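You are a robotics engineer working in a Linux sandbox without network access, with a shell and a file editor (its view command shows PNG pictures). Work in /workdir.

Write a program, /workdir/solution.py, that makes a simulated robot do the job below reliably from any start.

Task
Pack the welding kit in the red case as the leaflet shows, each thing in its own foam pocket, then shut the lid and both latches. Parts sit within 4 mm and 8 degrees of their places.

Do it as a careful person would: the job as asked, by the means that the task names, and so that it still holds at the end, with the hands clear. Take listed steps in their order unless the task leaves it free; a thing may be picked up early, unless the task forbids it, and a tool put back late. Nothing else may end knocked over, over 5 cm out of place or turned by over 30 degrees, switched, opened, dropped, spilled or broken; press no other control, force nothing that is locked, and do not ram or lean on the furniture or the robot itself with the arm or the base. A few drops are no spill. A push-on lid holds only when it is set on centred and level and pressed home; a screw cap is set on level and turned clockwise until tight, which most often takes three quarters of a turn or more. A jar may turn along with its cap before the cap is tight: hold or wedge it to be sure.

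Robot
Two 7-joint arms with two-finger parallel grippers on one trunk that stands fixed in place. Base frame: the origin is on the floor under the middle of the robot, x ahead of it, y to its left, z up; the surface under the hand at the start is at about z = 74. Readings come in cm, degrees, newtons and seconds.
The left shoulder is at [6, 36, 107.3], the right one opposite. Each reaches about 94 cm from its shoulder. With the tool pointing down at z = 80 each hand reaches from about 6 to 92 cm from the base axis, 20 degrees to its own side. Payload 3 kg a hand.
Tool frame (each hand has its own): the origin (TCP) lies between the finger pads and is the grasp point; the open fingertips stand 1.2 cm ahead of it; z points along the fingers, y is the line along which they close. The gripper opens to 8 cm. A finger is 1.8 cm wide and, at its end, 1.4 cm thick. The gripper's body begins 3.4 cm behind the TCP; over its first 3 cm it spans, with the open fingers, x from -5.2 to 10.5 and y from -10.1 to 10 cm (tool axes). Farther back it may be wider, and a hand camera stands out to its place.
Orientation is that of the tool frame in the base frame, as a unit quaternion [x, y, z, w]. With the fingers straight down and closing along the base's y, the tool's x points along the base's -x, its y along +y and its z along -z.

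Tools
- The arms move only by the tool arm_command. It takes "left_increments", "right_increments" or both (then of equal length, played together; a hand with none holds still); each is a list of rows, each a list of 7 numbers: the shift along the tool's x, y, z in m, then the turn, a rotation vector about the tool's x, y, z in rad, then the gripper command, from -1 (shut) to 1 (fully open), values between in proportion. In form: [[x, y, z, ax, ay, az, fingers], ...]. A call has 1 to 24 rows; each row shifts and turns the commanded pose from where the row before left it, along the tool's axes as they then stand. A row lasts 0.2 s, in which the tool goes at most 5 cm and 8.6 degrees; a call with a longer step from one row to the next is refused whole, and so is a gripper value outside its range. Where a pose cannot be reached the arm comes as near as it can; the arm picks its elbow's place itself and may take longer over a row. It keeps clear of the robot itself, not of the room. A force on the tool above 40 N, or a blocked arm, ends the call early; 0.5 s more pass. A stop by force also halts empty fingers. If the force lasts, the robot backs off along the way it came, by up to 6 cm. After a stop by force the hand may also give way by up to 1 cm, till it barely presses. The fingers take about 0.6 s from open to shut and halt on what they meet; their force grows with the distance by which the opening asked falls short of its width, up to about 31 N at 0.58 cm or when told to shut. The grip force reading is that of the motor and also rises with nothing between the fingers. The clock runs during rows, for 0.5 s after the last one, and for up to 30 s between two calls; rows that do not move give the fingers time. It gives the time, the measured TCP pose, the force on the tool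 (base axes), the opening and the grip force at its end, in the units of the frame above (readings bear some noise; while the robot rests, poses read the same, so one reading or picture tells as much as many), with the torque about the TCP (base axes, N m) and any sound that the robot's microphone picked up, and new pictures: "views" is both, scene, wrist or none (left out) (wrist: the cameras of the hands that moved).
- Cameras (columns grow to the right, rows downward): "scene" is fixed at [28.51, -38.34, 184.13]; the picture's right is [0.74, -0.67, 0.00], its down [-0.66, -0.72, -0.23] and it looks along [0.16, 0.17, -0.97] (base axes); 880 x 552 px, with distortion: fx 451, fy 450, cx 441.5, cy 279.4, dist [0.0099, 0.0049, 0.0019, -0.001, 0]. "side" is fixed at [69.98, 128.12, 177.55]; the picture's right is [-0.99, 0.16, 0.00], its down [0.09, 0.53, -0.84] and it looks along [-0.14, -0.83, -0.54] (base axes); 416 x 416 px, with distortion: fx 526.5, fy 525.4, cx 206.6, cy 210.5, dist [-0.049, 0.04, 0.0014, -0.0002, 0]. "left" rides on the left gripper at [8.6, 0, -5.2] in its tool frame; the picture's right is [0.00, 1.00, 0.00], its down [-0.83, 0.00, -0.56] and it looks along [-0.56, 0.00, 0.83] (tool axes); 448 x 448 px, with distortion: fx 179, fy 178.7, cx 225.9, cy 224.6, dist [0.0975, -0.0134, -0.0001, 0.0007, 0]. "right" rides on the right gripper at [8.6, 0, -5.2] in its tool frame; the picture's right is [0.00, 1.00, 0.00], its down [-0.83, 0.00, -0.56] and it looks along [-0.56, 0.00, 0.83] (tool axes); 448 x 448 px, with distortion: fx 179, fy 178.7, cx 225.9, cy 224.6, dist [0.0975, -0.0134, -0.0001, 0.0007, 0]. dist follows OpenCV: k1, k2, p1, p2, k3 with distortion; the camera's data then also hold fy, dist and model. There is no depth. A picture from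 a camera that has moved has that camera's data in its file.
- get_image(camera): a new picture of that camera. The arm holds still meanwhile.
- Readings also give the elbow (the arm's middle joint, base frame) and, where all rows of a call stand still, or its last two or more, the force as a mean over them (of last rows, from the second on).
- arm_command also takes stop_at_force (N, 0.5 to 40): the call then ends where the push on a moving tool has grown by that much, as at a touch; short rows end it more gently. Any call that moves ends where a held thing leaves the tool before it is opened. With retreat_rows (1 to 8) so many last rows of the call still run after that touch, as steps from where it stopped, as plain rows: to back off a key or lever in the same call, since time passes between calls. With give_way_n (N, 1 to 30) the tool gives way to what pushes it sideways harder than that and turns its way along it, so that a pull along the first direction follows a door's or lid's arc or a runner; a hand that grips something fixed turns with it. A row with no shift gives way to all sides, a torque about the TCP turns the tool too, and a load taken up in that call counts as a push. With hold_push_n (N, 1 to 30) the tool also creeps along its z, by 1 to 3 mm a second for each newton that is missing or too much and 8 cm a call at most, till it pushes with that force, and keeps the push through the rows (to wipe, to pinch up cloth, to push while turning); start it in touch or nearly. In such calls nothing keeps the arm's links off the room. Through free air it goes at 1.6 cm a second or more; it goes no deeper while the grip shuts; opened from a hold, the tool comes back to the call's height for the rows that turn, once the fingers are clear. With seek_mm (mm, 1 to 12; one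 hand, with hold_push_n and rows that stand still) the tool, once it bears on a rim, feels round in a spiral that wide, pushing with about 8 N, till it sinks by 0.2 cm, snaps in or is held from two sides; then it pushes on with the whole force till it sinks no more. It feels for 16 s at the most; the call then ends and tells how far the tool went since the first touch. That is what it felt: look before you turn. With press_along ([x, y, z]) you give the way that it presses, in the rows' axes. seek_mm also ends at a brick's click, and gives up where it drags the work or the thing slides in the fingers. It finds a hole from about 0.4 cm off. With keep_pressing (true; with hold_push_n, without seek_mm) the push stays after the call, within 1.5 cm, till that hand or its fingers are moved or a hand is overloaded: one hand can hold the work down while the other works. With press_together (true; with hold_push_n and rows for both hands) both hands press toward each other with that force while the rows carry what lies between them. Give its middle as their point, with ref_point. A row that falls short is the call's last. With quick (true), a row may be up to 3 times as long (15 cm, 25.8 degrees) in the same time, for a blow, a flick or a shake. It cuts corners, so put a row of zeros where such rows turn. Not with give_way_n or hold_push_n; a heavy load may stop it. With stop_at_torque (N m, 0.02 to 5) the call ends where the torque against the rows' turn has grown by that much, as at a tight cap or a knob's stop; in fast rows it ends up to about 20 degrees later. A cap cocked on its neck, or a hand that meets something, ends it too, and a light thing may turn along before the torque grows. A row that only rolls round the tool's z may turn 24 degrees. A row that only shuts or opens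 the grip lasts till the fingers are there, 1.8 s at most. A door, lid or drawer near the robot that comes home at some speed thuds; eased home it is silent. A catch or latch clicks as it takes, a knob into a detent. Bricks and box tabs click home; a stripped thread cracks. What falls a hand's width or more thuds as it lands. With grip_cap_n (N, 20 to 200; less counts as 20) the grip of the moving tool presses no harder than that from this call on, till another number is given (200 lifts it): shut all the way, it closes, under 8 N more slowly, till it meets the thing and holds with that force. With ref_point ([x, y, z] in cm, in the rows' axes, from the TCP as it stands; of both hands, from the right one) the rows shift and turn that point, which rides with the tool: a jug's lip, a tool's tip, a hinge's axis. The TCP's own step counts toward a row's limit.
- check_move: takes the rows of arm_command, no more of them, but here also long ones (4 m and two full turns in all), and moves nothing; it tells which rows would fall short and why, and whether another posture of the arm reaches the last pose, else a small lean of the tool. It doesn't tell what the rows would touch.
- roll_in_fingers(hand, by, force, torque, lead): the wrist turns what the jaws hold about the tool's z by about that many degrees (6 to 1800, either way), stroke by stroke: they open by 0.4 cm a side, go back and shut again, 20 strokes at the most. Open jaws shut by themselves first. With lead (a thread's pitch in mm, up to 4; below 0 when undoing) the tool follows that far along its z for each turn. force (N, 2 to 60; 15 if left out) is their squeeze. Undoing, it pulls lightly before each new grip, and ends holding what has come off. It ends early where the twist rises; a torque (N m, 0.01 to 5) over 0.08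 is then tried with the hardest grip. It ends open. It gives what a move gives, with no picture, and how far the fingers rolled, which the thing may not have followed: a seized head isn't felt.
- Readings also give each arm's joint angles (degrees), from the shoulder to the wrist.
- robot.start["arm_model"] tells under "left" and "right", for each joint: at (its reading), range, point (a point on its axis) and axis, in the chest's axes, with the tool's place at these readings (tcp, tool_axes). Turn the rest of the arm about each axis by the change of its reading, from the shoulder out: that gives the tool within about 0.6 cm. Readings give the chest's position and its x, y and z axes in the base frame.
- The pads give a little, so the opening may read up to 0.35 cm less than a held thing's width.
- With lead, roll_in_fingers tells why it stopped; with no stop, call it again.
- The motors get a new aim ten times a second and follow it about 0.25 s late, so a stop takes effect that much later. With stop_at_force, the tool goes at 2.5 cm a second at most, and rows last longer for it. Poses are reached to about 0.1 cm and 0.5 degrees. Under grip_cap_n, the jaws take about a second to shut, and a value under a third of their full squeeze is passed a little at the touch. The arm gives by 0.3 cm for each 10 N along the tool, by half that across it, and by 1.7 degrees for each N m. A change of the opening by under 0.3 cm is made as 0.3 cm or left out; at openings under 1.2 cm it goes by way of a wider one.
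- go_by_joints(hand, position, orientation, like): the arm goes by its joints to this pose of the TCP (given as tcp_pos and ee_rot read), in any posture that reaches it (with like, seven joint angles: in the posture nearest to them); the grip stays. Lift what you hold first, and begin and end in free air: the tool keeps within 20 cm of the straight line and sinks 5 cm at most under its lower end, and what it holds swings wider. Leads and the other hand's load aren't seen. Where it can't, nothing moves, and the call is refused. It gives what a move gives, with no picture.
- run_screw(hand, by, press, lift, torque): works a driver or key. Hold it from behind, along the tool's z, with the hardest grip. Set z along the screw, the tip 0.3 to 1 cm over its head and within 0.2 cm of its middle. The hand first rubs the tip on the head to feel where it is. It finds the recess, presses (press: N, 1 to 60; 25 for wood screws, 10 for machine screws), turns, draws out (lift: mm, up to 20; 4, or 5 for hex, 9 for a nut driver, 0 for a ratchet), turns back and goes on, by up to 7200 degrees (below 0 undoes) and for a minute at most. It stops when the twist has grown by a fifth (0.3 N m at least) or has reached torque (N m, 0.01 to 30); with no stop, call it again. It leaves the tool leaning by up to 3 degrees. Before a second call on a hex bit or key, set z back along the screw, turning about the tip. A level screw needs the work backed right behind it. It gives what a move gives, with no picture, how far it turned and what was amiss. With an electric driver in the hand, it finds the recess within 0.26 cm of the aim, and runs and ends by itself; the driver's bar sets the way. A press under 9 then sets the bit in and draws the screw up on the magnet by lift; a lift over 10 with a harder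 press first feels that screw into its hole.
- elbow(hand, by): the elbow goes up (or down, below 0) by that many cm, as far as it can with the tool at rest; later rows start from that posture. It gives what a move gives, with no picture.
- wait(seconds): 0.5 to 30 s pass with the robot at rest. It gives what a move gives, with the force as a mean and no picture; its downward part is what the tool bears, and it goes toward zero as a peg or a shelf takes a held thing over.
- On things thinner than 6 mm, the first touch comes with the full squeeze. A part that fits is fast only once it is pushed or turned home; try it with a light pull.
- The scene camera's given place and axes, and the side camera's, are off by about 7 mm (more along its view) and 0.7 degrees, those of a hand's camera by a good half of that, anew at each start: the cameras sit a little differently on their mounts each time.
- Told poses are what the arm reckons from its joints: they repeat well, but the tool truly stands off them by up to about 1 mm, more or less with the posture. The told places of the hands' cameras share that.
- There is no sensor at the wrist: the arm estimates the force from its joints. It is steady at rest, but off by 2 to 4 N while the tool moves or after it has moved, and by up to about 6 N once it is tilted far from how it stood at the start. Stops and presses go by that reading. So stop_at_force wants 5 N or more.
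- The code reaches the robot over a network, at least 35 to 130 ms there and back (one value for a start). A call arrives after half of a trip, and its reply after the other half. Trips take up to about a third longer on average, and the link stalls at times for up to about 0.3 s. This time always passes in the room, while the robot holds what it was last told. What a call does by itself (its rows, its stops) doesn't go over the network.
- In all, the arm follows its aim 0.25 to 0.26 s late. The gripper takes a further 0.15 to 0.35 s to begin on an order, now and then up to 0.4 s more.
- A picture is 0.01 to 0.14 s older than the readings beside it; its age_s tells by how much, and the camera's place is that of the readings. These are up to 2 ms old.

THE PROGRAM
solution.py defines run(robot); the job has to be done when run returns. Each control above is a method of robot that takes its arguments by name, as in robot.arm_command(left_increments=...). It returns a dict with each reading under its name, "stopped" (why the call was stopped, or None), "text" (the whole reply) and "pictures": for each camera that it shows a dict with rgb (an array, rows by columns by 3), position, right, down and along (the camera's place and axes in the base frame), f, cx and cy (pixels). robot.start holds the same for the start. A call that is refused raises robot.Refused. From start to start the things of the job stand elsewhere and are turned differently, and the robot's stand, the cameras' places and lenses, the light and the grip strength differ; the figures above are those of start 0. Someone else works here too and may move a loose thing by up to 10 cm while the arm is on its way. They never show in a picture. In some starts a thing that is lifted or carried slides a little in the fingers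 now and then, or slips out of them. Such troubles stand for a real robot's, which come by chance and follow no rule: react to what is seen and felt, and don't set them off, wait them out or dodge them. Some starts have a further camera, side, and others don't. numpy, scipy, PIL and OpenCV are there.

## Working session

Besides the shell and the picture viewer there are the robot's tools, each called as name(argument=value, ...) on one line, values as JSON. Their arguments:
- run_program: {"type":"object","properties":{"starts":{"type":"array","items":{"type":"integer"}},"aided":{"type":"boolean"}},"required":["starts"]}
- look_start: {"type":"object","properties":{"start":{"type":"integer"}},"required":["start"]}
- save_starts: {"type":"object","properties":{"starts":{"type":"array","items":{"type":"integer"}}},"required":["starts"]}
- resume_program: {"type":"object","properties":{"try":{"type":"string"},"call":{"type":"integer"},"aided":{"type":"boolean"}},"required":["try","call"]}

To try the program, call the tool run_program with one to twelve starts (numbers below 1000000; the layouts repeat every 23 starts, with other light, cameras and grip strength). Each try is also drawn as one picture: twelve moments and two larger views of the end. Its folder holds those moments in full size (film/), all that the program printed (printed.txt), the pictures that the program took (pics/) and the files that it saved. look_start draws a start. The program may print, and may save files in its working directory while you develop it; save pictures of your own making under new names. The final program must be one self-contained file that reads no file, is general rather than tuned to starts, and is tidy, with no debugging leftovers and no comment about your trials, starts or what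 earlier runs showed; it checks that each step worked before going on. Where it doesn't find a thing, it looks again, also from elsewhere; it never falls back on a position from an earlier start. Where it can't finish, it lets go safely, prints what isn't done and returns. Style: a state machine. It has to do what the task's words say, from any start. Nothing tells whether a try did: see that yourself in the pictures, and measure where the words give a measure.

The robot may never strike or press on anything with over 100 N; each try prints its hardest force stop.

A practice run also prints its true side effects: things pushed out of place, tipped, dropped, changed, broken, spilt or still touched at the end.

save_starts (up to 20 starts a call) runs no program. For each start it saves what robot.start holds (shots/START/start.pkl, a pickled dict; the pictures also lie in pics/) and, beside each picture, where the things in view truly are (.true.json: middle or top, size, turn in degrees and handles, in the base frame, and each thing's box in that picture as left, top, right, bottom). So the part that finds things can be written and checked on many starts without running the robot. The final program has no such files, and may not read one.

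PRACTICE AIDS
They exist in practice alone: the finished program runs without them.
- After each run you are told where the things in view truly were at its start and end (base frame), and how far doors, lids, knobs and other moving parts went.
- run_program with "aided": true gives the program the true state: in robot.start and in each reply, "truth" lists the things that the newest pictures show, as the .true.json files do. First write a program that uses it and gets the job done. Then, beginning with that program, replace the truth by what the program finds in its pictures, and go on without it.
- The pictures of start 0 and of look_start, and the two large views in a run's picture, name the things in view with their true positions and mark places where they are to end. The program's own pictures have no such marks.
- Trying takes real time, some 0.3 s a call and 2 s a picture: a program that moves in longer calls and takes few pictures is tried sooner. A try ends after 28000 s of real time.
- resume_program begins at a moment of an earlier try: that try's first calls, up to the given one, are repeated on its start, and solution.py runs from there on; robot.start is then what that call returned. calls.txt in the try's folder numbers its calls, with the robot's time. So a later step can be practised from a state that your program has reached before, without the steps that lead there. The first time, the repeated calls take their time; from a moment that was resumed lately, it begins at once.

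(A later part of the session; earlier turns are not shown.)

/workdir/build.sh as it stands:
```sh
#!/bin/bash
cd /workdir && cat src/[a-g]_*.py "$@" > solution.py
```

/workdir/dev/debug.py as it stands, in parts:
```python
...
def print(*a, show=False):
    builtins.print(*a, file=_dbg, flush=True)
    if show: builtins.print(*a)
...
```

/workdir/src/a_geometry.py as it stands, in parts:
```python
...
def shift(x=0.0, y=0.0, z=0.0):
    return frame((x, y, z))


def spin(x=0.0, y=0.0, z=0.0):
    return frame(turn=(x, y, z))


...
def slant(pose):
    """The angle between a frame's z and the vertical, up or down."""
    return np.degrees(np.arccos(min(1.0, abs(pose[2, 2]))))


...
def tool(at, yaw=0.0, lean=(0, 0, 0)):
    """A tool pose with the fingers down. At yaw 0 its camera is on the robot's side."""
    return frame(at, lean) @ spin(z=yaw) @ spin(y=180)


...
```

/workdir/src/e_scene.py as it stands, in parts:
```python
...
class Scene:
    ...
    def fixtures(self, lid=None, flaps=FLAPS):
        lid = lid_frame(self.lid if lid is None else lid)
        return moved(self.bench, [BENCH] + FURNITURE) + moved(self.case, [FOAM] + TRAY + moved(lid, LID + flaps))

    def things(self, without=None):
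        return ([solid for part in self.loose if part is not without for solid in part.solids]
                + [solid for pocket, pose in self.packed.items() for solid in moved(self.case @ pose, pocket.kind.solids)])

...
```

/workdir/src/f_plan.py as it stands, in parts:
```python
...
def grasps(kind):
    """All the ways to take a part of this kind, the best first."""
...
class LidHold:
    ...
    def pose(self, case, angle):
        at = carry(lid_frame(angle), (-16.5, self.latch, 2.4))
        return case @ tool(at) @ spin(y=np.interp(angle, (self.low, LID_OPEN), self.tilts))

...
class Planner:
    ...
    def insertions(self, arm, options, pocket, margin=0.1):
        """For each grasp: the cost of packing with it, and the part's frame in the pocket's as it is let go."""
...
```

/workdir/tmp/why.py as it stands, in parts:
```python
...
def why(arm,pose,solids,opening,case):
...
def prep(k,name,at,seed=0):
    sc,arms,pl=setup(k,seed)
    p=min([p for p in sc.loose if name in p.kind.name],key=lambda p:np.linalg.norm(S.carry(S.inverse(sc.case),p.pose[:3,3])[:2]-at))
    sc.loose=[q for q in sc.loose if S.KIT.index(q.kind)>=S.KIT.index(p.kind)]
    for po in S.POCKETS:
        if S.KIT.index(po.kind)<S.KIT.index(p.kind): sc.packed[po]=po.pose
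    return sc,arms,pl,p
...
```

```bash
cd /workdir; cat src/g_job.py; cat dev/debug.py; cat dev/k3.py
```

```text
# ---------------------------------------------------------------------------- the job

class State(Enum):
    FIND_CASE = auto()
    CALIBRATE = auto()
    SURVEY = auto()
    CHOOSE = auto()
    SEARCH = auto()
    INSPECT = auto()
    PICK = auto()
    CARRY = auto()
    SET_DOWN = auto()
    INSERT = auto()
    CHECK = auto()
    SHUT = auto()
    LATCH = auto()
    RECOVER = auto()
    DONE = auto()


class Job:
    """The state machine. Each state is the method of its name, which gives the next state."""

    SURVEY_POINTS = [(-17, -34), (-2, -33), (14, -33), (29, -35), (-18, -14), (-18, 6),
                     (-17, 27), (-16, 45), (-1, 46), (0, 28), (14, 28), (16, 43), (31, 37)]
    CORRIDOR_POINTS = [(24, -16), (24, 0), (24, 16)]

    def __init__(self, robot):
        self.robot = robot
        self.arms = [Arm(robot, "right"), Arm(robot, "left")]
        self.scene = self.planner = None
        self.hold = self.plan = None
        self.searches = 0
        self.setbacks = 0

    def run(self):
        state = State.FIND_CASE
        while state is not State.DONE:
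            note(self, state)
            try:
                state = getattr(self, state.name.lower())()
            except (Setback, self.robot.Refused) as setback:
                print(f"{state.name}: {setback}")
                state = State.RECOVER

    @property
    def pocket(self):
        return self.scene.empty_pockets()[0]

    # Moves and looks that several states share

    def go(self, arm, goal):
        """Takes an arm to a pose by a clear way. The other one is parked unless it holds the lid."""
        other = self.planner.other(arm)
        if not (self.hold and self.hold.arm is other):
            self.park(other)
        for pose, angles in self.planner.route(arm, goal):
            arm.swing(pose, angles)

    def park(self, arm):
        if apart(arm.aim, arm.parking)[0] > 1:
            for pose, angles in self.planner.route(arm, arm.parking):
                arm.swing(pose, angles)

    def free_arms(self):
        return [arm for arm in self.arms if not (self.hold and self.hold.arm is arm)]

    def look_at(self, arms, target, far, **wishes):
        arm, pose = self.planner.viewpoint(arms, target, far, self.hold, **wishes)
        self.go(arm, pose)
        return arm.look()

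    def scan(self, points, far=21, **wishes):
        """Views of points on the bench, as many as can be had."""
        views = []
        for point in points:
            try:
                views.append(self.look_at(self.free_arms(), carry(self.scene.bench, (*point, -FOAM_HEIGHT)),
                                          far, **wishes))
            except Setback as setback:
                print(f"no look at {point}: {setback}")
        return views

    def update_case(self, view, solids=()):
        for reaches in ((3, 2, 1.5, 1.5), (9, 6, 4, 3, 2, 1.5)):
            found = self.scene.fit_case([view], reaches, solids=solids)
            note(self, "case", found, self.scene.case)
            if found.agreement > 0.6 and found.count > 25:
                self.scene.case = found.pose
                return
        raise Setback("the foam does not show where it was")

    def take_lid(self, hold):
        """Pinches a latch of the open lid by its edges and swings the lid down."""
        arm, scene = hold.arm, self.scene
        self.update_case(self.look_at([arm], carry(scene.case, (-3, hold.latch / 2, 0)), 18))
        pinch = hold.pose(scene.case, LID_OPEN)
        arm.grip(5.5)
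        self.go(arm, pinch @ shift(z=-4))
        arm.move(pinch, stop_at_force=10)
        arm.grip(0, 20)
        self.hold = hold
        if abs(arm.width - 3.0) > 0.4:
            raise Setback("the fingers missed the latch")
        self.swing_lid(hold.low)

    def swing_lid(self, angle):
        self.hold.arm.move(*self.hold.arc(self.scene.case, self.scene.lid, angle), step=1.5)
        self.scene.lid = angle

    def leave_lid(self):
        arm = self.hold.arm
        arm.grip(5.5)
        self.hold = None
        arm.move(arm.aim @ shift(z=-5))

    def set_lid(self, hold):
        """Has the lid held low in the given way, or stand open."""
        if self.hold and self.hold != hold:
            self.park(self.planner.other(self.hold.arm))
            self.swing_lid(LID_OPEN - 1)
            self.leave_lid()
            self.scene.lid = LID_OPEN
        if hold and not self.hold:
            self.take_lid(hold)

    def refit_load(self, arm, view, doubt, reaches):
        found = fit([view], arm.load.kind.edges, arm.pose @ arm.load.pose, doubt, reaches, axes=arm.pose)
        note(self, "load", found, arm.pose @ arm.load.pose, arm.load.kind, arm.pose)
        return replace(found, pose=inverse(arm.pose) @ found.pose)

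    # The states

    def find_case(self):
        for arm in self.arms:
            arm.move(shift(z=max(0.0, 122 - arm.aim[2, 3])) @ arm.aim, arm.parking, step=4)
        arm = self.arms[0]
        for at in ((40, -18, 120), (48, -28, 122), (36, -5, 118)):
            arm.move(tool(at) @ spin(y=10), step=4)
            view = arm.look()
            self.scene = Scene(spot_case(view)[0])
            found = self.scene.fit_case([view], (5, 4, 3, 2, 1.5))
            note(self, "spot", found, self.scene.case)
            if found.agreement > 0.6:
                self.scene = Scene(level(found.pose, FOAM_TOP))
                self.planner = Planner(self.scene, self.arms)
                return State.CALIBRATE
        raise Setback("the case is not in sight")

    def calibrate(self):
        """Learns from the foam's pockets how each hand's camera sits on its mount."""
        for arm, y in zip(self.arms, (-4, 3)):
            views = []
            for far, yaw, oblique in ((30, 0, 10), (21, 80, 10), (16, 0, 34), (15, 0, 0), (20, -80, 10), (15, -80, 34)):
                views.append(self.look_at([arm], carry(self.scene.case, (-3, y, 0)), far,
                                          facing=tool((0, 0, 0), yaw), oblique=oblique))
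                found = self.scene.fit_case(views, (8, 6, 4, 3, 2, 1.5), arm)
                note(self, "calibrate", found, self.scene.case)
                self.scene.case = found.pose
            if found.agreement < 0.7:
                raise Setback(f"the {arm.side} camera's pictures do not agree")
        self.scene.bench = level(self.scene.case, FOAM_TOP)
        return State.SURVEY

    def survey(self):
        self.scene.detect(self.scan(self.SURVEY_POINTS))
        return State.CHOOSE

    def choose(self):
        scene = self.scene
        if not scene.empty_pockets():
            return State.SHUT
        parts = sorted((part for part in scene.loose if part.kind is self.pocket.kind),
                       key=lambda part: (not part.views, part.pose[0, 3] > scene.case[0, 3] + 12))
        for part in parts:
            self.plan = self.planner.pick(part, self.pocket, self.hold)
            if self.plan:
                self.set_lid(self.plan.hold)
                return State.PICK if part.views else State.INSPECT
        if scene.missing(self.pocket.kind):
            return State.SEARCH
        raise Setback(f"the {self.pocket.kind.name} cannot be reached")

    def search(self):
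        self.searches += 1
        if self.searches > 2:
            return State.DONE
        for hold in self.planner.lid_holds():
            self.set_lid(hold)
            self.scene.detect(self.scan(self.CORRIDOR_POINTS, 20, oblique=15))
            if not self.scene.missing(self.pocket.kind):
                break
        return State.CHOOSE

    def inspect(self):
        """Looks at the chosen part from above, to see that it is there and is what it seemed."""
        arm, part = self.plan.arm, self.plan.part
        view = self.look_at([arm], carry(part.pose, (*part.kind.grips[0].at[:2], part.kind.height / 2)),
                            10 + 0.8 * part.kind.radius, facing=self.plan.grasp.on(part.pose))
        found = self.scene.fit_part([view], part, (9, 6, 4, 2.5, 1.5))
        note(self, "inspect", found, part.pose, part.kind)
        if found.agreement < 0.4:
            self.scene.loose.remove(part)
            self.scene.detect([view])
            return State.CHOOSE
        strayed = apart(found.pose, part.pose)[0] > 0.3
        part.pose, part.views = found.pose, (view,)
        return State.CHOOSE if strayed else State.PICK

    def pick(self):
        arm, part, grasp = self.plan.arm, self.plan.part, self.plan.grasp
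        if abs(arm.opening - self.plan.opening) > 0.1:
            arm.grip(self.plan.opening)
        self.go(arm, way_out(grasp.on(part.pose))[1])
        views = [view for view in part.views if view.arm is arm] + [arm.look()]
        found = self.scene.fit_part(views, part, (4, 2.5, 1.5, 1.5))
        note(self, "hover", found, part.pose, part.kind)
        if not part.kind.repeat:
            found.pose[:3, :3] = part.pose[:3, :3]
        part.pose, part.views = found.pose, ()
        if self.scene.fit_part(views[-1:], part, (1.5,)).agreement < 0.35:
            return State.CHOOSE
        lifted, hover = way_out(grasp.on(part.pose))
        arm.move(hover, lifted, grasp.on(part.pose), step=0.5, stop_at_force=8)
        in_tool = inverse(arm.pose) @ grasp.on(part.pose) @ inverse(grasp.pose)
        arm.grip(0)
        if not -0.45 < arm.width - grasp.width < 0.25:
            raise Setback(f"the fingers closed to {arm.width} cm on the {part.kind.name}")
        self.scene.loose.remove(part)
        arm.load = Load(part.kind, shift(y=-(in_tool @ grasp.pose)[1, 3]) @ in_tool, arm.width)
        turn = 2.0 if part.kind.repeat else 0.1
        arm.load.pose = self.refit_load(arm, arm.look(), (0.02, 0.1, 0.05, 0.3, 0.1, turn), (5, 3, 2, 1.5)).pose
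        arm.move(*way_out(arm.aim), step=1)
        return State.CARRY

    def carry(self):
        arm = self.plan.arm
        grasp = Grasp(inverse(arm.load.pose), arm.load.width, 0)
        cost, self.seat = self.planner.insertions(arm, [grasp], self.pocket)[0]
        return State.INSERT if np.isfinite(cost) else State.SET_DOWN

    def set_down(self):
        """Puts the part on a free spot of the bench, from which it can be packed."""
        arm, load = self.plan.arm, self.plan.arm.load
        spot = self.planner.resting_place(arm, load, self.pocket, arm.pose, self.hold)
        if spot is None:
            raise Setback(f"there is no place to set the {load.kind.name} down")
        at = spot @ inverse(load.pose)
        lifted, hover = way_out(at)
        self.go(arm, hover)
        arm.move(lifted, shift(z=0.4) @ at, step=1)
        arm.travel(shift(z=-0.15) @ at, step=0.07, stop_at_force=5)
        self.scene.loose.append(Part(load.kind, spot))
        arm.grip(load.width + 0.8)
        arm.load = None
        arm.move(lifted, hover, step=1)
        return State.CHOOSE

    def insert(self):
        arm, scene, pocket = self.plan.arm, self.scene, self.pocket
        load, depth = arm.load, pocket.kind.depth
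        self.set_lid(None)

        def over(height, aside=(0, 0)):
            return shift(*aside, height - self.seat[2, 3]) @ scene.case @ pocket.pose @ self.seat @ inverse(load.pose)

        self.go(arm, over(depth + Planner.PLACE_HOVER))
        view = arm.look()
        self.refit_load(arm, view, (0.1, 0.1, 0.1, 1, 1, 1), (5, 3, 2, 1.5))
        self.update_case(view, moved(arm.pose @ load.pose, load.kind.solids))
        arm.move(over(depth + Planner.PLACE_HOVER), over(depth + 0.25), step=1, stop_at_force=10)
        note(self, "mouth", arm, over(depth + 0.25))
        arm.look()
        low = self.seat[2, 3]
        stopped = arm.travel(over(low - (0.3 if low == 0 else 0)), step=0.1, stop_at_force=6)
        note(self, "down", arm, over(0), stopped)
        if arm.pose[2, 3] - over(low)[2, 3] > 0.4:
            raise Setback(f"the {pocket.kind.name} does not go in")
        arm.grip(load.width + 0.6)
        arm.load = None
        arm.move(shift(z=depth + Planner.PLACE_HOVER - low) @ arm.aim, step=1)
        return State.CHECK

    def check(self):
        arm, scene, pocket = self.plan.arm, self.scene, self.pocket
        seat = pocket.pose @ spin(z=heading(self.seat))
        view = arm.look()
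        found = fit([view], pocket.kind.edges, scene.case @ seat, (0.05, 0.05, 0.3, 2, 2, 1), (5, 3, 2, 1.5),
                    scene.things() + moved(scene.case, TRAY + [box(-11.3, 11.3, -18.8, 18.8, -2, -0.15)]))
        note(self, "check", found, scene.case @ seat, pocket.kind)
        scene.packed[pocket] = seat
        return State.CHOOSE

    def shut(self):
        return State.DONE

    def recover(self):
        return State.DONE


def run(robot):
    Job(robot).run()


# ---- development only: notes and logs
import pickle, time, os
np.set_printoptions(suppress=True, precision=2, linewidth=170)
LOG = dict(log=[], notes=[])
import builtins
_dbg = open('debug.txt', 'w')
def print(*a, show=False):
    builtins.print(*a, file=_dbg, flush=True)
    if show: builtins.print(*a)
_look = Arm.look
def _logged_look(self):
    v = _look(self); r = self.reply
    pic = {k: x for k, x in r['pictures'][self.side].items()}
    LOG['log'].append(dict(side=self.side, pic=pic, tool=self.pose, width=self.width, truth=r.get('truth'), time=r['time'], load=self.load and (self.load.kind.name, self.load.pose.copy())))
    return v
Arm.look = _logged_look
def _delta(a, b):
    return f"d{(a[:3,3]-b[:3,3])} r{Rotation.from_matrix(a[:3,:3]@b[:3,:3].T).as_rotvec(degrees=True).round(1)}"
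def note(job, what, *a):
    t = max(arm.reply['time'] for arm in job.arms); n = len(LOG['log']) - 1
    if isinstance(what, State):
        extra = ''
        if what in (State.INSPECT, State.PICK):
            p = job.plan; g = p.grasp.on(p.part.pose)
            extra = f"{p.part.kind.name} {carry(inverse(job.scene.bench),p.part.pose[:3,3])[:2].round(1)} {p.arm.side} yaw{np.degrees(np.arctan2(-g[0,1]-g[1,0],g[1,1]-g[0,0])):.0f} slant{slant(g):.0f} skew{p.grasp.skew:.0f} open{p.opening:.1f} lid{job.scene.lid}"
        if what is State.CHOOSE and job.scene and len(job.scene.loose) != getattr(job, '_n', 0) - 1:
            extra = ' '.join(f"{p.kind.name.replace(' ','')[:9]}{tuple(carry(inverse(job.scene.bench),p.pose[:3,3])[:2].round().astype(int).tolist())+((round(heading(p.pose)),) if p.kind.repeat else ())}".replace(' ','') for p in job.scene.loose)
        if what is State.CHOOSE: job._n = len(job.scene.loose)
        print(f"[{t:.0f}s cpu{time.process_time():.0f} call{CALLS[0]}] {what.name} {extra}")
    elif a and isinstance(a[0], Fit):
        f = a[0]; ref = a[1]
        if what == 'load': text = _delta(inverse(a[3]) @ f.pose, inverse(a[3]) @ ref)
        else: text = _delta(f.pose, ref)
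        print(f"   #{n} {what} {f.agreement:.2f} n{f.count} {text}" + (f" z{f.pose[2,3]:.2f}" if what != 'load' else ''))
        LOG['notes'].append((n, what, f.pose, a[2].name if len(a) > 2 else None, job.scene.case.copy()))
    elif a and isinstance(a[0], Arm):
        print(f"   {what} {_delta(a[0].pose, a[1])} F{a[0].force} w{a[0].width} q{a[0].angles.round()} {a[2:]}")
    else:
        print('  ', what, *a)
CALLS = [0]
class Counting:
    def __init__(s, r): s.r = r
    def __getattr__(s, k):
        f = getattr(s.r, k)
        if k in ('start', 'Refused'): return f
        def call(**kw):
            CALLS[0] += 1; out = f(**kw)
            heard = [l for l in out['text'].split('\n') if 'heard' in l]
            if heard or out.get('stopped'): print(f"      call{CALLS[0]} {k}", heard, out.get('stopped'))
            return out
        return call
def script(job): job.run()
def run(robot):
    job = Job(Counting(robot))
    try: script(job)
    finally:
        LOG.update(case=job.scene and job.scene.bench, mounts={a.side: a.mount for a in job.arms}, cameras={a.side: a.camera for a in job.arms})
        print('mounts', [(a.mount[:3,3], turn_of(a.mount)) for a in job.arms])
        pickle.dump(LOG, open('log.pkl', 'wb'))

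def script(s):
    s.find_case(); s.calibrate(); R, L = s.arms; sc = s.scene
    DEPTH = [-16.5]
    LidHold.pose = lambda h, case, angle: case @ tool(carry(lid_frame(angle), (DEPTH[0], h.latch, 2.4))) @ spin(y=np.interp(angle, (h.low, LID_OPEN), h.tilts))
    def cycle(hold, squeeze, depth, back=True):
        DEPTH[0] = depth; arm = hold.arm; print('CYCLE', arm.side, hold.latch, hold.tilts, hold.low, squeeze, depth)
        s.update_case(s.look_at([arm], carry(sc.case, (-3, hold.latch / 2, 0)), 18))
        pinch = hold.pose(sc.case, LID_OPEN); arm.grip(5.5); s.go(arm, pinch @ shift(z=-4)); arm.move(pinch, stop_at_force=10)
        arm.grip(0, squeeze); s.hold = hold; arm.look(); f0 = arm.force.copy()
        for a in (6,):
            s.swing_lid(a); print('  ', a, 'F', arm.force - f0, 'w', arm.width, 'T', arm.reply[arm.side + '_ft_torque'])
        arm.look(); print('   pic', len(LOG['log']) - 1)
        for a in (4, 2, 1, 0, -1):
            st = arm.travel(hold.pose(sc.case, a), step=.2); print('  ', a, 'F', arm.force - f0, st, arm.width)
            if arm.force[2] - f0[2] > 8: break
        arm.look()
        s.leave_lid(); sc.lid = 0
    hold = s.planner.lid_holds((0,))[0]; cycle(hold, 20, -16.5, False); arm = hold.arm; arm.look()
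    for latch, arm in zip(LATCHES, (R, L)):
        other = s.planner.other(arm); hinge = np.array((-12.9, latch, 3.1))
        def at(angle, extra=0, tilt=-15):
            p = hinge + carry(spin(y=-angle), (-3.5, 0, 0.15 - extra))
            return sc.case @ tool(p) @ spin(y=tilt) @ shift(0.9, 0, -FINGERTIP)
        print('LATCH', arm.side, arm.postures([at(a) for a in (0, 45, 90)]))
        if not arm.postures([at(a) for a in (0, 45, 90)])[1].all(): arm = other
        arm.grip(0); s.go(arm, shift(z=5) @ at(0)); arm.look(); arm.move(at(-10)); f0 = arm.force.copy()
        for a, e in ((0, 0), (15, 0), (30, 0), (45, 0), (60, 0), (70, 0), (80, 0), (90, 0), (90, .3), (90, .6), (90, .9)):
            st = arm.travel(at(a, e), step=.2); print('  ', a, e, 'F', arm.force - f0, st, 'tip', carry(inverse(sc.case) @ arm.pose, (-.9, 0, 1.2)))
            if a in (30, 60, 80) or e == .6: arm.look()
            if np.linalg.norm(arm.force - f0) > 25: break
        arm.move(shift(x=-2) @ arm.aim); arm.move(shift(z=8) @ arm.aim); arm.grip(8); arm.look(); print('   pic', len(LOG['log']) - 1)
    for y in (-11, 11):
        for yaw in (0, 90, 180):
            try: s.look_at([R, L], carry(sc.case, (-13, y, 2)), 14, facing=tool((0, 0, 0), yaw), oblique=40); print('   pic', len(LOG['log']) - 1)
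            except Setback as e: print(e)
```

```bash
cd /workdir; cat tmp/feas.py tmp/allfeas.sh tmp/why.py tmp/show.py tmp/t13.py tmp/mont.py; cat dev/k2.py dev/k5.py; ls runs | tail -50 | tr '\n' ' '
```

```text
import sys; sys.path.insert(0,'/workdir/tmp')
from show import *
import time
np.set_printoptions(suppress=True,precision=1)
L=pickle.load(open('/workdir/tmp/layouts.pkl','rb'))
KEYS={1:(18.3,-32.2,65),2:(20.7,-17,-76),3:(19.6,-26.6,-73),4:(18.8,-25,-73),5:(18.3,-25,-81),6:(28,-15,-146),8:(21,-32,11),9:(21.8,-16.3,-25),11:(19,-14,-89),12:(19,-8,10),13:(20,-28,0),16:(18,-30,-54),17:(24,-28,-10),18:(22,-22,16),19:(19,-34,28),20:(13.4,-26.3,-90),22:(24,-32,8)}
class R: pass
def kind_of(n):
    for k in S.KIT:
        if k.name in n: return k
def setup(k,seed=0):
    r=R(); r.start=pickle.load(open(f'/workdir/shots/{k}/start.pkl','rb')); arms=[S.Arm(r,'right'),S.Arm(r,'left')]
    c=L[k]['case']; sc=S.Scene(S.frame((c[0,3],c[1,3],76.18),(0,0,S.heading(c))))
    for t in L[k]['things']:
        kd=kind_of(t['name'])
        if kd is not S.KEY: sc.loose.append(S.Part(kd,S.frame((*t['centre'][:2],74),(0,0,t['yaw']))))
    rng=np.random.default_rng(k+seed)
    while True:
        u,v,y=KEYS[k] if k in KEYS and not seed else (rng.uniform(15,32),rng.uniform(-22,10),rng.uniform(-180,180))
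        p=sc.case@S.frame((u,v,-2.18),(0,0,y))
        if k in KEYS and not seed or S.distance(sc.fixtures()[1:]+sc.things(),S.carry(p,S.KEY.shell)).min()>1.5: break
    sc.loose.append(S.Part(S.KEY,p))
    return sc,arms,S.Planner(sc,arms)
def yaw(p): return np.degrees(np.arctan2(-p[0,1]-p[1,0],p[1,1]-p[0,0]))*-1
if __name__=='__main__':
  for k in map(int,sys.argv[1:]):
    sc,arms,pl=setup(k); t0=time.time()
    out=[f"L{k} "+' '.join(f"{h.arm.side[0]}{h.latch:.0f}/{h.low}" for h in pl.lid_holds())]
    for pocket in S.POCKETS:
        ps=[p for p in sc.loose if p.kind is pocket.kind]
        if not ps: continue
        for p in ps:
            t=time.time(); pk=pl.pick(p,pocket)
            if pk: break
        uv=S.carry(S.inverse(sc.case),p.pose[:3,3])
        nm=''.join(w[:3] for w in p.kind.name.split()[:2])
        if pk is None: out.append(f"!!{nm}({uv[0]:.0f},{uv[1]:.0f},{S.heading(p.pose):.0f})")
        elif not pk.direct:
            g=pk.grasp; sk=S.apart(g.before,g.after)[1]
            out.append(f"{nm}({uv[0]:.0f},{uv[1]:.0f}){pk.arm.side[0]}"+('L' if pk.hold else '')+f"t{S.slant(g.after):.0f}"+(f's{sk:.0f}' if sk>1 else '')+(' PULL' if pk.pull is not None else ''))
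        sc.loose.remove(p); sc.packed[pocket]=pocket.pose
    print(' '.join(out),round(time.time()-t0),flush=True)
cd /workdir; (OMP_NUM_THREADS=1 timeout 570 python3 tmp/feas.py 0 1 2 3 4 5 6 7 8 9 10 11 > tmp/f1.txt 2>&1 & OMP_NUM_THREADS=1 timeout 570 python3 tmp/feas.py 12 13 14 15 16 17 18 19 20 21 22 > tmp/f2.txt 2>&1; wait); cat tmp/f1.txt tmp/f2.txt 
from feas import *
def why(arm,pose,solids,opening,case):
    an,ok=arm.postures([pose])
    if not ok[0]:
        bad=[f"j{i+1}={a:.0f}" for i,a in enumerate(an[0]) if not arm.limits[i,0]<=a<=arm.limits[i,1]]; return 'reach '+' '.join(bad)
    m,r=arm.links(an); res=[]
    for s in solids:
        d=s.distance(m[0])-r-arm.ELBOW_PLAY; res.append((d.min(),f'link{d.argmin()}',s))
        for nm,(p,pad) in zip(('fing','palm','cam','wrist'),[(S.cloud(b,.7),p) for b,p in ((S.fingers(opening),0),(S.PALM,.3),(S.CAMERA_BODY,.3),(S.WRIST,.3))]): res.append((s.distance(S.carry(pose,p)).min()-pad,nm,s))
    d,nm,s=min(res,key=lambda x:x[0]); return f"{d:.1f} {nm}/{S.carry(S.inverse(case),s.pose[:3,3]).round().astype(int)}"
def prep(k,name,at,seed=0):
    sc,arms,pl=setup(k,seed)
    p=min([p for p in sc.loose if name in p.kind.name],key=lambda p:np.linalg.norm(S.carry(S.inverse(sc.case),p.pose[:3,3])[:2]-at))
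    sc.loose=[q for q in sc.loose if S.KIT.index(q.kind)>=S.KIT.index(p.kind)]
    for po in S.POCKETS:
        if S.KIT.index(po.kind)<S.KIT.index(p.kind): sc.packed[po]=po.pose
    return sc,arms,pl,p
def go(k,name,at,n=2,seed=0):
    sc,arms,pl,p=prep(k,name,at,seed)
    print('L',k,name,S.carry(S.inverse(sc.case),p.pose[:3,3]),round(S.heading(p.pose)))
    for hold in [None]+pl.lid_holds():
      for arm in ([pl.other(hold.arm)] if hold else arms[at[1]>0:][:1]):
        so=pl.obstacles(arm,hold,p); G=S.grasps(p.kind); W=np.array([g.way(p.pose) for g in G]); op=np.array([g.span+.6 for g in G])
        r=np.min([arm.hand_room(W[:,j],so,op) for j in range(3)],0); o=np.argsort(-r)[:1]; r2=np.min([arm.room(W[:,j],so,op) for j in range(3)],0); o=list(dict.fromkeys(list(o)+list(np.argsort(-r2)[:1])))
        for i in o: print('  ',arm.side[0]+'L'*bool(hold),f"y{yaw(W[i,0]):.0f} t{S.slant(W[i,0]):.0f} s{S.apart(G[i].before,G[i].after)[1]:.0f}",' | '.join(why(arm,w,so,op[i],sc.case) for w in W[i]))
if __name__=='__main__':
    for a in eval(sys.argv[1]): go(*a)
import sys,pickle,numpy as np,cv2,itertools
sys.path.insert(0,'/workdir'); sys.path.insert(0,'/workdir/tmp')
import solution as S
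from mont import mont
def canvas(v,crop=None,sc=2,gain=125):
    H,W=v.image.shape[:2]; x0,y0,x1,y1=[int(round(t)) for t in (crop or (0,0,W,H))]
    im=np.clip(v.image*gain,0,255).astype(np.uint8)[:,:,::-1]
    im=cv2.copyMakeBorder(im,300,300,300,300,0)[y0+300:y1+300,x0+300:x1+300]
    return cv2.resize(im,None,fx=sc,fy=sc,interpolation=cv2.INTER_CUBIC),(x0,y0,sc)
def dots(cv,uv,col=(0,255,255),r=1):
    im,(x0,y0,sc)=cv
    for p in (np.reshape(uv,(-1,2))-(x0,y0)+.5)*sc-.5:
        cv2.circle(im,(int(p[0]*16),int(p[1]*16)),int(r*16),col,-1,cv2.LINE_AA,4)
def outl(cv,v,solids,step=.5,col=(0,255,255),r=.8):
    for s in solids:
        p=s.outline(v.eye,step)[0]
        if len(p):
            ok=(p-v.eye)@v.pose[:3,2]>1; dots(cv,v.project(p[ok]),col,r)
class FakeArm:
    def __init__(s,side,mount,camera): s.side=side; s.mount=mount; s.camera=camera
def load(run):
    d=pickle.load(open(f'/workdir/runs/{run}/log.pkl','rb')); arms={k:FakeArm(k,m,d.get('cameras',{}).get(k)) for k,m in d['mounts'].items()}
    vs=[]
    for e in d['log']:
        a=arms[e['side']]; a.pose=e['tool']; a.width=e['width']
        if a.camera is None: a.camera=S.inverse(a.pose)@S.camera_frame(e['pic'])
        v=S.View(e['pic'],a); v.e=e; vs.append(v)
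    return d,vs
def overlay(v,kind,pose,size=420,gain=125,pad=12,solids=()):
    e=kind.edges(S.carry(S.inverse(pose),v.eye)); P=S.carry(pose,e[0]); ok=v.sees(P,solids)
    if not ok.any(): return np.zeros((size,size,3),np.uint8)
    P=P[ok]; uv=v.project(P); f,a,c=v.edges(P,e[1][ok]@pose[:3,:3].T,e[2][ok]@pose[:3,:3].T,e[3][ok],1.5)
    m=(uv.min(0)+uv.max(0))/2; h=round(np.ptp(uv,axis=0).max()/2+pad); m=m.round(); cv=canvas(v,(m[0]-h,m[1]-h,m[0]+h,m[1]+h),size/2/h,gain)
    good=c*np.clip(2-np.abs(((f-uv)*a).sum(1))/.5,0,1)>.5
    dots(cv,uv[good],(255,255,0),1); dots(cv,uv[~good],(0,0,255),1); return cv[0][:size,:size]
import sys; sys.path.insert(0,'/workdir/tmp')
from show import *
import time
np.set_printoptions(suppress=True,precision=2,linewidth=170)
d,vs=load('013_start12'); sc=S.Scene(S.level(d['case'],S.FOAM_TOP))
for grp in (vs[1:7],vs[7:13]):
    arm=grp[0].arm; arm.mount=np.eye(4)
    for k in range(1,7):
        f=sc.fit_case(grp[:k],(8,6,4,3,2,1.5),arm); sc.case=f.pose
    print(f.agreement,f.pose[:3,3],S.heading(f.pose),arm.mount[:3,3],S.turn_of(arm.mount))
sc.bench=S.level(sc.case,S.FOAM_TOP)
t=time.time(); sc.detect(vs[13:26]); print(time.time()-t)
truth={(t['name'],tuple(t['centre'])):t for v in vs[:26] for t in v.e['truth'] or []}
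for p in sc.loose:
    tt=min(truth.values(),key=lambda t:np.linalg.norm(np.array(t['centre'][:2])-p.pose[:2,3]))
    print(p.kind.name,S.carry(S.inverse(sc.bench),p.pose[:3,3]),tt['name'],p.pose[:2,3]-tt['centre'][:2])
print([(t['name'],S.carry(S.inverse(sc.bench),t['centre']).round()) for t in truth.values()])
top=S.TopView(vs[13:26],sc.bench,1.3,S.moved(sc.bench,S.FURNITURE)+S.moved(sc.case,S.TRAY+S.moved(S.lid_frame(105),S.LID)))
im=np.clip(np.exp(top.light)*110,0,255).astype(np.uint8)*top.seen
cv2.imwrite('tmp/a.png',cv2.resize(im.T[::-1,::-1],None,fx=2,fy=2))
import sys,cv2,numpy as np
def mont(files,cols,out,scale=1.0,labels=None):
    ims=[cv2.imread(f) if isinstance(f,str) else f for f in files]
    ims=[cv2.resize(i,None,fx=scale,fy=scale,interpolation=cv2.INTER_CUBIC if scale>1 else cv2.INTER_AREA) for i in ims]
    h=max(i.shape[0] for i in ims); w=max(i.shape[1] for i in ims)
    rows=(len(ims)+cols-1)//cols
    M=np.zeros((rows*h,cols*w,3),np.uint8)
    for k,i in enumerate(ims):
        r,c=divmod(k,cols); M[r*h:r*h+i.shape[0],c*w:c*w+i.shape[1]]=i
        if labels: cv2.putText(M,str(labels[k]),(c*w+4,r*h+16),0,0.5,(0,255,255),1)
    cv2.imwrite(out,M)

SKIP = set()
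Job.pocket = property(lambda s: [p for p in s.scene.empty_pockets() if p not in SKIP][0])
def _search(s):
    SKIP.add(s.pocket); return State.CHOOSE
Job.search = _search
_choose = Job.choose
def choose(s):
    if not [p for p in s.scene.empty_pockets() if p not in SKIP]: return State.DONE
    TRIES[s.pocket] = TRIES.get(s.pocket, 0) + 1
    if TRIES[s.pocket] > 4:
        SKIP.add(s.pocket); return State.CHOOSE
    return _choose(s)
TRIES = {}
Planner.lid_holds = lambda s, *a: []
Job.choose = choose
def _recover(s):
    s.setbacks += 1
    if s.setbacks > 12: return State.DONE
    if not s.plan:
        SKIP.add(s.pocket); return State.CHOOSE
    arm = s.plan.arm; arm.look(); print('   truth', [(t['name'], t['centre'], t.get('tilt')) for t in arm.reply['truth'] if s.pocket.kind.name.split()[-1] in t['name']], arm.pose[:3,3])
    if arm.load:
        arm.grip(arm.load.width + .6); arm.load = None
    arm.travel(shift(z=6) @ arm.aim); arm.look(); SKIP.add(s.pocket); return State.CHOOSE
Job.recover = _recover

def script(s):
    s.find_case(); s.calibrate(); R, L = s.arms; sc = s.scene
    def truth(arm, name, near):
        arm.look(); t = min((t for t in arm.reply['truth'] if name in t['name']), key=lambda t: np.linalg.norm(np.array(t['centre'][:2]) - near[:2]))
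        print('   ', t); return frame((*t['centre'][:2], 74), (0, 0, t['yaw']))
    def drag(arm, name, near, top, local, yaw, tilt, pull, sink=.2):
        p = truth(arm, name, near); q = carry(p, local) + (0, 0, top - sink)
        t = tool((0, 0, 0), yaw) @ spin(y=tilt); tip = carry(t, [(x, 0, 1.2) for x in (-.9, .9)]); tip = tip[tip[:, 2] < tip[:, 2].min() + .01].mean(0)
        at = shift(*(q - tip)) @ t; pull = p[:3, :3] @ pull
        print('DRAG', name, yaw, tilt, pull); arm.grip(0); s.go(arm, shift(z=6) @ at); arm.move(shift(z=.8) @ at, step=1); f = arm.force
        arm.travel(at, step=.2); print('   F', arm.force - f); arm.travel(shift(*pull) @ at, step=.4); print('   F', arm.force - f)
        arm.move(shift(z=6) @ arm.aim, step=1); return truth(arm, name, near)[:3, 3]
    n = np.array([55.5, -32.8, 0])
    s.go(R, tool((55, -32, 90)))
    n = drag(R, 'marker', n, 1.5, (0, -2, 0), 0, 0, (0, -6, 0))
    n = drag(R, 'marker', n, 1.5, (0, 0, 0), 0, 0, (2.5, 0, 0))
    n = drag(R, 'marker', n, 1.5, (0, 0, 0), 90, 40, (-2.5, 0, 0))
    n = drag(R, 'marker', n, 1.5, (0, 0, 0), 90, 40, (2.5, 0, 0))
    n = drag(R, 'marker', n, 1.5, (.6, 0, 0), 90, 40, (-2.5, 0, 0), .4)
    s.go(L, tool((60, 27, 90)))
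    drag(L, 'foot', np.array([63.2, 27.4]), 2.2, (0, 0, 0), 180, 35, (0, -3, 0))
003_start1 004_start12 005_start12 006_start12 007_start12 008_start12 009_start12 009_start20 010_start12 010_start20 011_start12 012_start12 012_start3 013_start12 014_start12 015_start100 015_start101 015_start102 015_start103 015_start104 015_start105 015_start106 015_start107 015_start108 015_start109 015_start110 015_start111 016_start12 016_start8 017_start12 018_start12 019_start12 
```

View /workdir/start0/pics/000_scene.png

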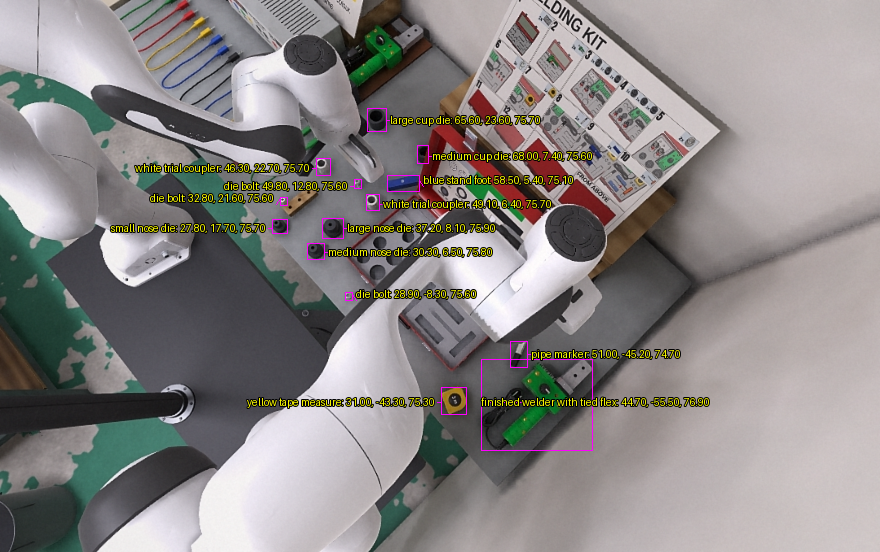

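```bash
cd /workdir; ./build.sh; cd tmp; timeout 500 python3 why.py "[(7,'marker',(35,-9)),(19,'bolt',(25,25)),(3,'tape',(28,-13)),(14,'marker',(0,-20)),(20,'foot',(21,7))]"; cat f1.txt f2.txt
```

```text
L 7 marker [34.6 -9.3 -2.2] -16
   r y164 t52 s58 reach j6=-26 | reach j6=-25 | reach j6=-26
   lL y154 t52 s48 reach  | reach j2=107 j4=16 | reach 
   lL y164 t46 s58 reach j2=114 j4=4 | reach  | reach j4=32
   rL y154 t52 s48 -6.2 link1/[12  0  3] | -5.1 link1/[12  0  3] | reach j6=-25
   rL y-132 t52 s58 0.0 palm/[13 52 -4] | -0.6 wrist/[37  0 17] | -0.3 cam/[38 -1 29]
L 19 bolt [25.2 25.4 -2.2] 38
   l y157 t22 s0 -0.5 fing/[37 25  8] | -0.5 fing/[37 25  8] | -0.5 cam/[37 25  8]
   lL y157 t22 s0 -0.5 fing/[37 25  8] | -0.5 fing/[37 25  8] | -0.5 cam/[37 25  8]
   rL y157 t22 s0 -3.0 link5/[-16  11  27] | -3.0 link5/[-16  11  27] | -2.7 link5/[-16  11  27]
L 3 tape [ 27.7 -13.1  -2.2] -50
   r y-130 t52 s0 -0.5 wrist/[19  0 12] | -0.5 palm/[19  0 12] | -0.5 palm/[19  0 12]
   lL y-150 t52 s20 reach j6=-46 | reach j2=113 j4=1 | reach j4=25
   lL y160 t40 s20 reach j2=115 j4=3 | reach  | reach 
   rL y-150 t52 s20 -0.4 link1/[1 0 7] | 1.0 link1/[1 0 7] | 0.7 cam/[37  0 17]
   rL y-150 t40 s20 0.1 link1/[1 0 7] | 0.0 wrist/[37  0 17] | 1.0 cam/[37  0 17]
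L 14 marker [ -4.2 -21.2  -2.2] -84
   r y-5 t18 s0 reach j6=-29 | reach j4=169 j6=-28 | reach j4=173
   r y-5 t13 s0 -0.1 fing/[  0 -19  -1] | -0.1 fing/[  0 -19  -1] | 3.1 fing/[  0 -19  -1]
   lL y116 t52 s58 reach j2=115 j4=10 | reach j2=115 j4=10 | reach j2=115 j4=10
   lL y-5 t18 s0 -9.4 link4/[-20  -6  31] | -9.4 link4/[-20  -6  31] | -12.3 link3/[-20  -6  31]
   rL y116 t52 s58 -0.2 fing/[-12   0  -1] | -0.1 fing/[-12   0  -1] | 0.5 wrist/[ -5 -51  40]
L 20 foot [21.1  7.1 -2.2] -148
   l y168 t34 s20 reach j2=96 j4=10 | reach j4=25 | -0.5 cam/[19  0 12]
   lL y-177 t28 s35 reach j4=34 | 1.0 link1/[2 0 8] | 1.6 link1/[2 0 8]
   lL y-164 t22 s48 1.4 link1/[2 0 8] | 1.9 wrist/[37  0 17] | 1.9 wrist/[37  0 17]
   rL y-164 t22 s48 1.3 link8/[-26  26  40] | 1.9 wrist/[37  0 17] | 1.9 wrist/[37  0 17]
   rL y168 t28 s20 1.5 fing/[13 52 -4] | 2.5 cam/[38 -1 29] | 2.1 cam/[38 -1 29]
L0 r-11/20 l11/12 tapmea(-16,-24)rt22 stafoo(16,16)rLt8s48 key(26,-13)rLt8 21
L1 r-11/12 l11/12 medcup(24,11)rLt15 stafoo(26,-9)rLt28s58 14
L2 r-11/12 l11/12 bol(13,44)lt8 key(21,-17)rLt0 14
L3 r-11/12 l11/12 medcup(18,21)lLt0 !!cou(24,27,-172) !!tapmea(28,-13,-50) stafoo(28,6)rLt52s48 key(20,-27)rLt8 19
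L4 r-11/12 l11/12 mar(31,-4)rLt28s48 key(19,-25)rLt8 20
L5 r-11/12 l11/12 mar(26,-9)rLt46 stafoo(19,18)lLt0 key(18,-25)rLt8 23
L6 r-11/12 l11/12 mar(-5,-22)rt10 stafoo(19,14)lLt0 key(28,-15)rLt28s35 27
L7 r-11/12 l11/12 larcup(19,13)lLt0 tapmea(-13,-29)rt15 !!mar(35,-9,-16) stafoo(11,49)lt8s20 key(26,7)rLt15 24
L8 r-11/12 l11/12 medcup(17,22)lLt0 stafoo(23,30)lt0s48 14
L9 r-11/20 l11/12 cou(-16,46)lt34 stafoo(24,23)rt34 key(22,-16)rLt22 17
L10 r-11/12 l11/12 mednos(18,19)lLt8 tapmea(22,-33)rt0 mar(29,-16)rLt22s20 stafoo(27,16)lLt28s20 key(27,5)rLt40 24
L11 r-11/12 l11/12 stafoo(23,12)rLt8 key(19,-14)rLt8 16
L12 r-11/12 l11/12 medcup(19,12)lLt0 key(19,-8)rLt8 16
L13 r-11/20 l11/12 smacup(29,18)rLt40 larnos(29,29)lt28 cou(20,22)rLt0 mar(25,-15)rLt40s35 stafoo(27,0)rLt46 key(20,-28)rLt0 26
L14 r-11/12 l11/12 larcup(-20,46)lt28 !!mar(-4,-21,-84) stafoo(28,18)lLt52s58 key(29,-10)rLt22 27
L15 r-11/12 l11/12 stafoo(29,15)lLt40s58 key(27,4)rLt15s20 15
L16 r-11/12 l11/12 mar(22,-16)rLt0s20 stafoo(28,15)lLt28s58 20
L17 r-11/12 l11/12 stafoo(24,-1)rLt28s48 stafoo(22,10)lLt0 16
L18 r-11/12 l11/12 bol(21,21)lLt8 key(22,-22)rLt28 13
L19 r-11/12 l11/12 cou(17,22)lLt0 !!bol(25,25,38) mar(24,-11)rLt34s48 stafoo(18,40)lt0s35 stafoo(24,10)rLt8 25
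L20 r-11/20 l11/12 medcup(21,16)rLt8 bol(-17,-1)rt40 tapmea(-18,-16)rt28 mar(25,-12)rLt22s35 !!stafoo(21,7,-148) 68
L21 r-11/12 l11/12 !!medcup(24,24,174) key(28,-3)rLt22 12
L22 r-11/12 l11/12 larcup(22,22)lLt15 mar(25,-8)rLt28 stafoo(18,11)rLt0s20 22
```

```bash
cd /workdir/tmp; cat > t26.py <<'E'
from why import *
sc,arms,pl,p=prep(20,'foot',(21,7))
print(sc.case[:3,3])
pos=[po for po in S.POCKETS if po.kind is S.FOOT]
sc.packed[pos[0]]=pos[0].pose; sc.loose=[q for q in sc.loose if q is p or q.kind is not S.FOOT]
for arm in arms:
    G=[g for g in S.grasps(S.FOOT) if g.rise>4 and g.lift<1]
    r=pl.insertions(arm,G,pos[1],0.12)
    print(arm.side,[(round(c,1),round(S.slant(g.after)),round(g.after[0,3],1),round(h[2,3],1)) for g,(c,h) in zip(G,r) if np.isfinite(c)])
    so=sc.fixtures()+sc.things()
    for t in (0,180):
      for tilt in (0,15,-15):
        q=sc.case@pos[1].pose@S.spin(z=t)@S.tool((0,0,2.7))@S.spin(y=tilt)
        print(t,tilt,why(arm,q,so,2.4,sc.case),'|',why(arm,S.shift(z=5.3)@q,so,2.4,sc.case))
E
python3 t26.py
```

```text
[ 41.4 -34.6  76.2]
right [(np.float64(3.8), 28, np.float64(-0.2), np.float64(0.6)), (np.float64(3.8), 28, np.float64(0.2), np.float64(0.6)), (np.float64(3.8), 28, np.float64(0.2), np.float64(0.6)), (np.float64(3.8), 28, np.float64(-0.2), np.float64(0.6)), (np.float64(3.8), 34, np.float64(0.2), np.float64(0.6)), (np.float64(3.8), 34, np.float64(-0.2), np.float64(0.6)), (np.float64(3.8), 28, np.float64(-1.7), np.float64(0.6)), (np.float64(3.8), 28, np.float64(-1.3), np.float64(0.6)), (np.float64(3.8), 28, np.float64(-1.7), np.float64(0.6)), (np.float64(3.8), 28, np.float64(1.7), np.float64(0.6)), (np.float64(3.8), 28, np.float64(1.7), np.float64(0.6)), (np.float64(3.8), 28, np.float64(1.3), np.float64(0.6)), (np.float64(3.8), 22, np.float64(-3.1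), np.float64(0.6)), (np.float64(3.8), 22, np.float64(-3.1), np.float64(0.6)), (np.float64(3.8), 22, np.float64(3.1), np.float64(0.6)), (np.float64(3.8), 22, np.float64(3.1), np.float64(0.6)), (np.float64(3.8), 40, np.float64(0.2), np.float64(0.6)), (np.float64(3.8), 40, np.float64(-0.2), np.float64(0.6)), (np.float64(3.8), 34, np.float64(-1.3), np.float64(0.6)), (np.float64(3.8), 34, np.float64(-1.7), np.float64(0.6)), (np.float64(3.8), 34, np.float64(1.7), np.float64(0.6)), (np.float64(3.8), 34, np.float64(1.3), np.float64(0.6)), (np.float64(3.8), 28, np.float64(-3.0), np.float64(0.6)), (np.float64(3.8), 28, np.float64(-3.0), np.float64(0.6)), (np.float64(3.8), 28, np.float64(3.0), np.float64(0.6)), (np.float64(3.8), 28, np.float64(3.0), np.float64(0.6)), (np.float64(3.8), 46, np.float64(0.2), np.float64(0.6)), (np.float64(3.8), 46, np.float64(-0.2), np.float64(0.6)), (np.float64(3.8), 40, np.float64(-1.3), np.float64(0.6)), (np.float64(3.8), 40, np.float64(-1.7), np.float64(0.6)), (np.float64(3.8), 40, np.float64(1.7), np.float64(0.6)), (np.float64(3.8), 40, np.float64(1.3), np.float64(0.6)), (np.float64(3.8), 34, np.float64(-2.6), np.float64(0.6)), (np.float64(3.8), 34, np.float64(-3.0), np.float64(0.6)), (np.float64(3.8), 34, np.float64(3.0), np.float64(0.6)), (np.float64(3.8), 34, np.float64(2.6), np.float64(0.6)), (np.float64(3.8), 52, np.float64(0.2), np.float64(0.6)), (np.float64(3.8), 52, np.float64(-0.2), np.float64(0.6)), (np.float64(3.8), 46, np.float64(-1.3), np.float64(0.6)), (np.float64(3.8), 46, np.float64(-1.7), np.float64(0.6)), (np.float64(3.8), 46, np.float64(1.7), np.float64(0.6)), (np.float64(3.8), 46, np.float64(1.3), np.float64(0.6)), (np.float64(3.8), 40, np.float64(-2.6), np.float64(0.6)), (np.float64(3.8), 40, np.float64(-3.0), np.float64(0.6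)), (np.float64(3.8), 40, np.float64(3.0), np.float64(0.6)), (np.float64(3.8), 40, np.float64(2.6), np.float64(0.6)), (np.float64(3.8), 52, np.float64(-1.3), np.float64(0.6)), (np.float64(3.8), 52, np.float64(-1.7), np.float64(0.6)), (np.float64(3.8), 52, np.float64(1.7), np.float64(0.6)), (np.float64(3.8), 52, np.float64(1.3), np.float64(0.6)), (np.float64(3.8), 46, np.float64(-2.6), np.float64(0.6)), (np.float64(3.8), 46, np.float64(-3.0), np.float64(0.6)), (np.float64(3.8), 46, np.float64(3.0), np.float64(0.6)), (np.float64(3.8), 46, np.float64(2.6), np.float64(0.6)), (np.float64(3.8), 52, np.float64(-2.6), np.float64(0.6)), (np.float64(3.8), 52, np.float64(-3.0), np.float64(0.6)), (np.float64(3.8), 52, np.float64(3.0), np.float64(0.6)), (np.float64(3.8), 52, np.float64(2.6), np.float64(0.6))]
0 0 reach j4=175 | reach j4=178
0 15 -0.1 fing/[-12   0  -1] | reach j4=175
0 -15 -0.1 fing/[-12   0  -1] | reach j4=173
180 0 reach j4=175 | reach j4=178
180 15 -0.1 fing/[-12   0  -1] | reach j4=173
180 -15 reach j7=157 | reach j4=175 j7=127
left []
0 0 reach j4=29 | reach 
0 15 reach j7=-203 | reach j7=-203
0 -15 reach  | reach j2=108 j4=8 j7=-200
180 0 reach j4=30 | reach 
180 15 reach  | reach j2=108 j4=8
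180 -15 -0.1 fing/[-12   0  -1] | 4.6 fing/[-12   0  -1]
```

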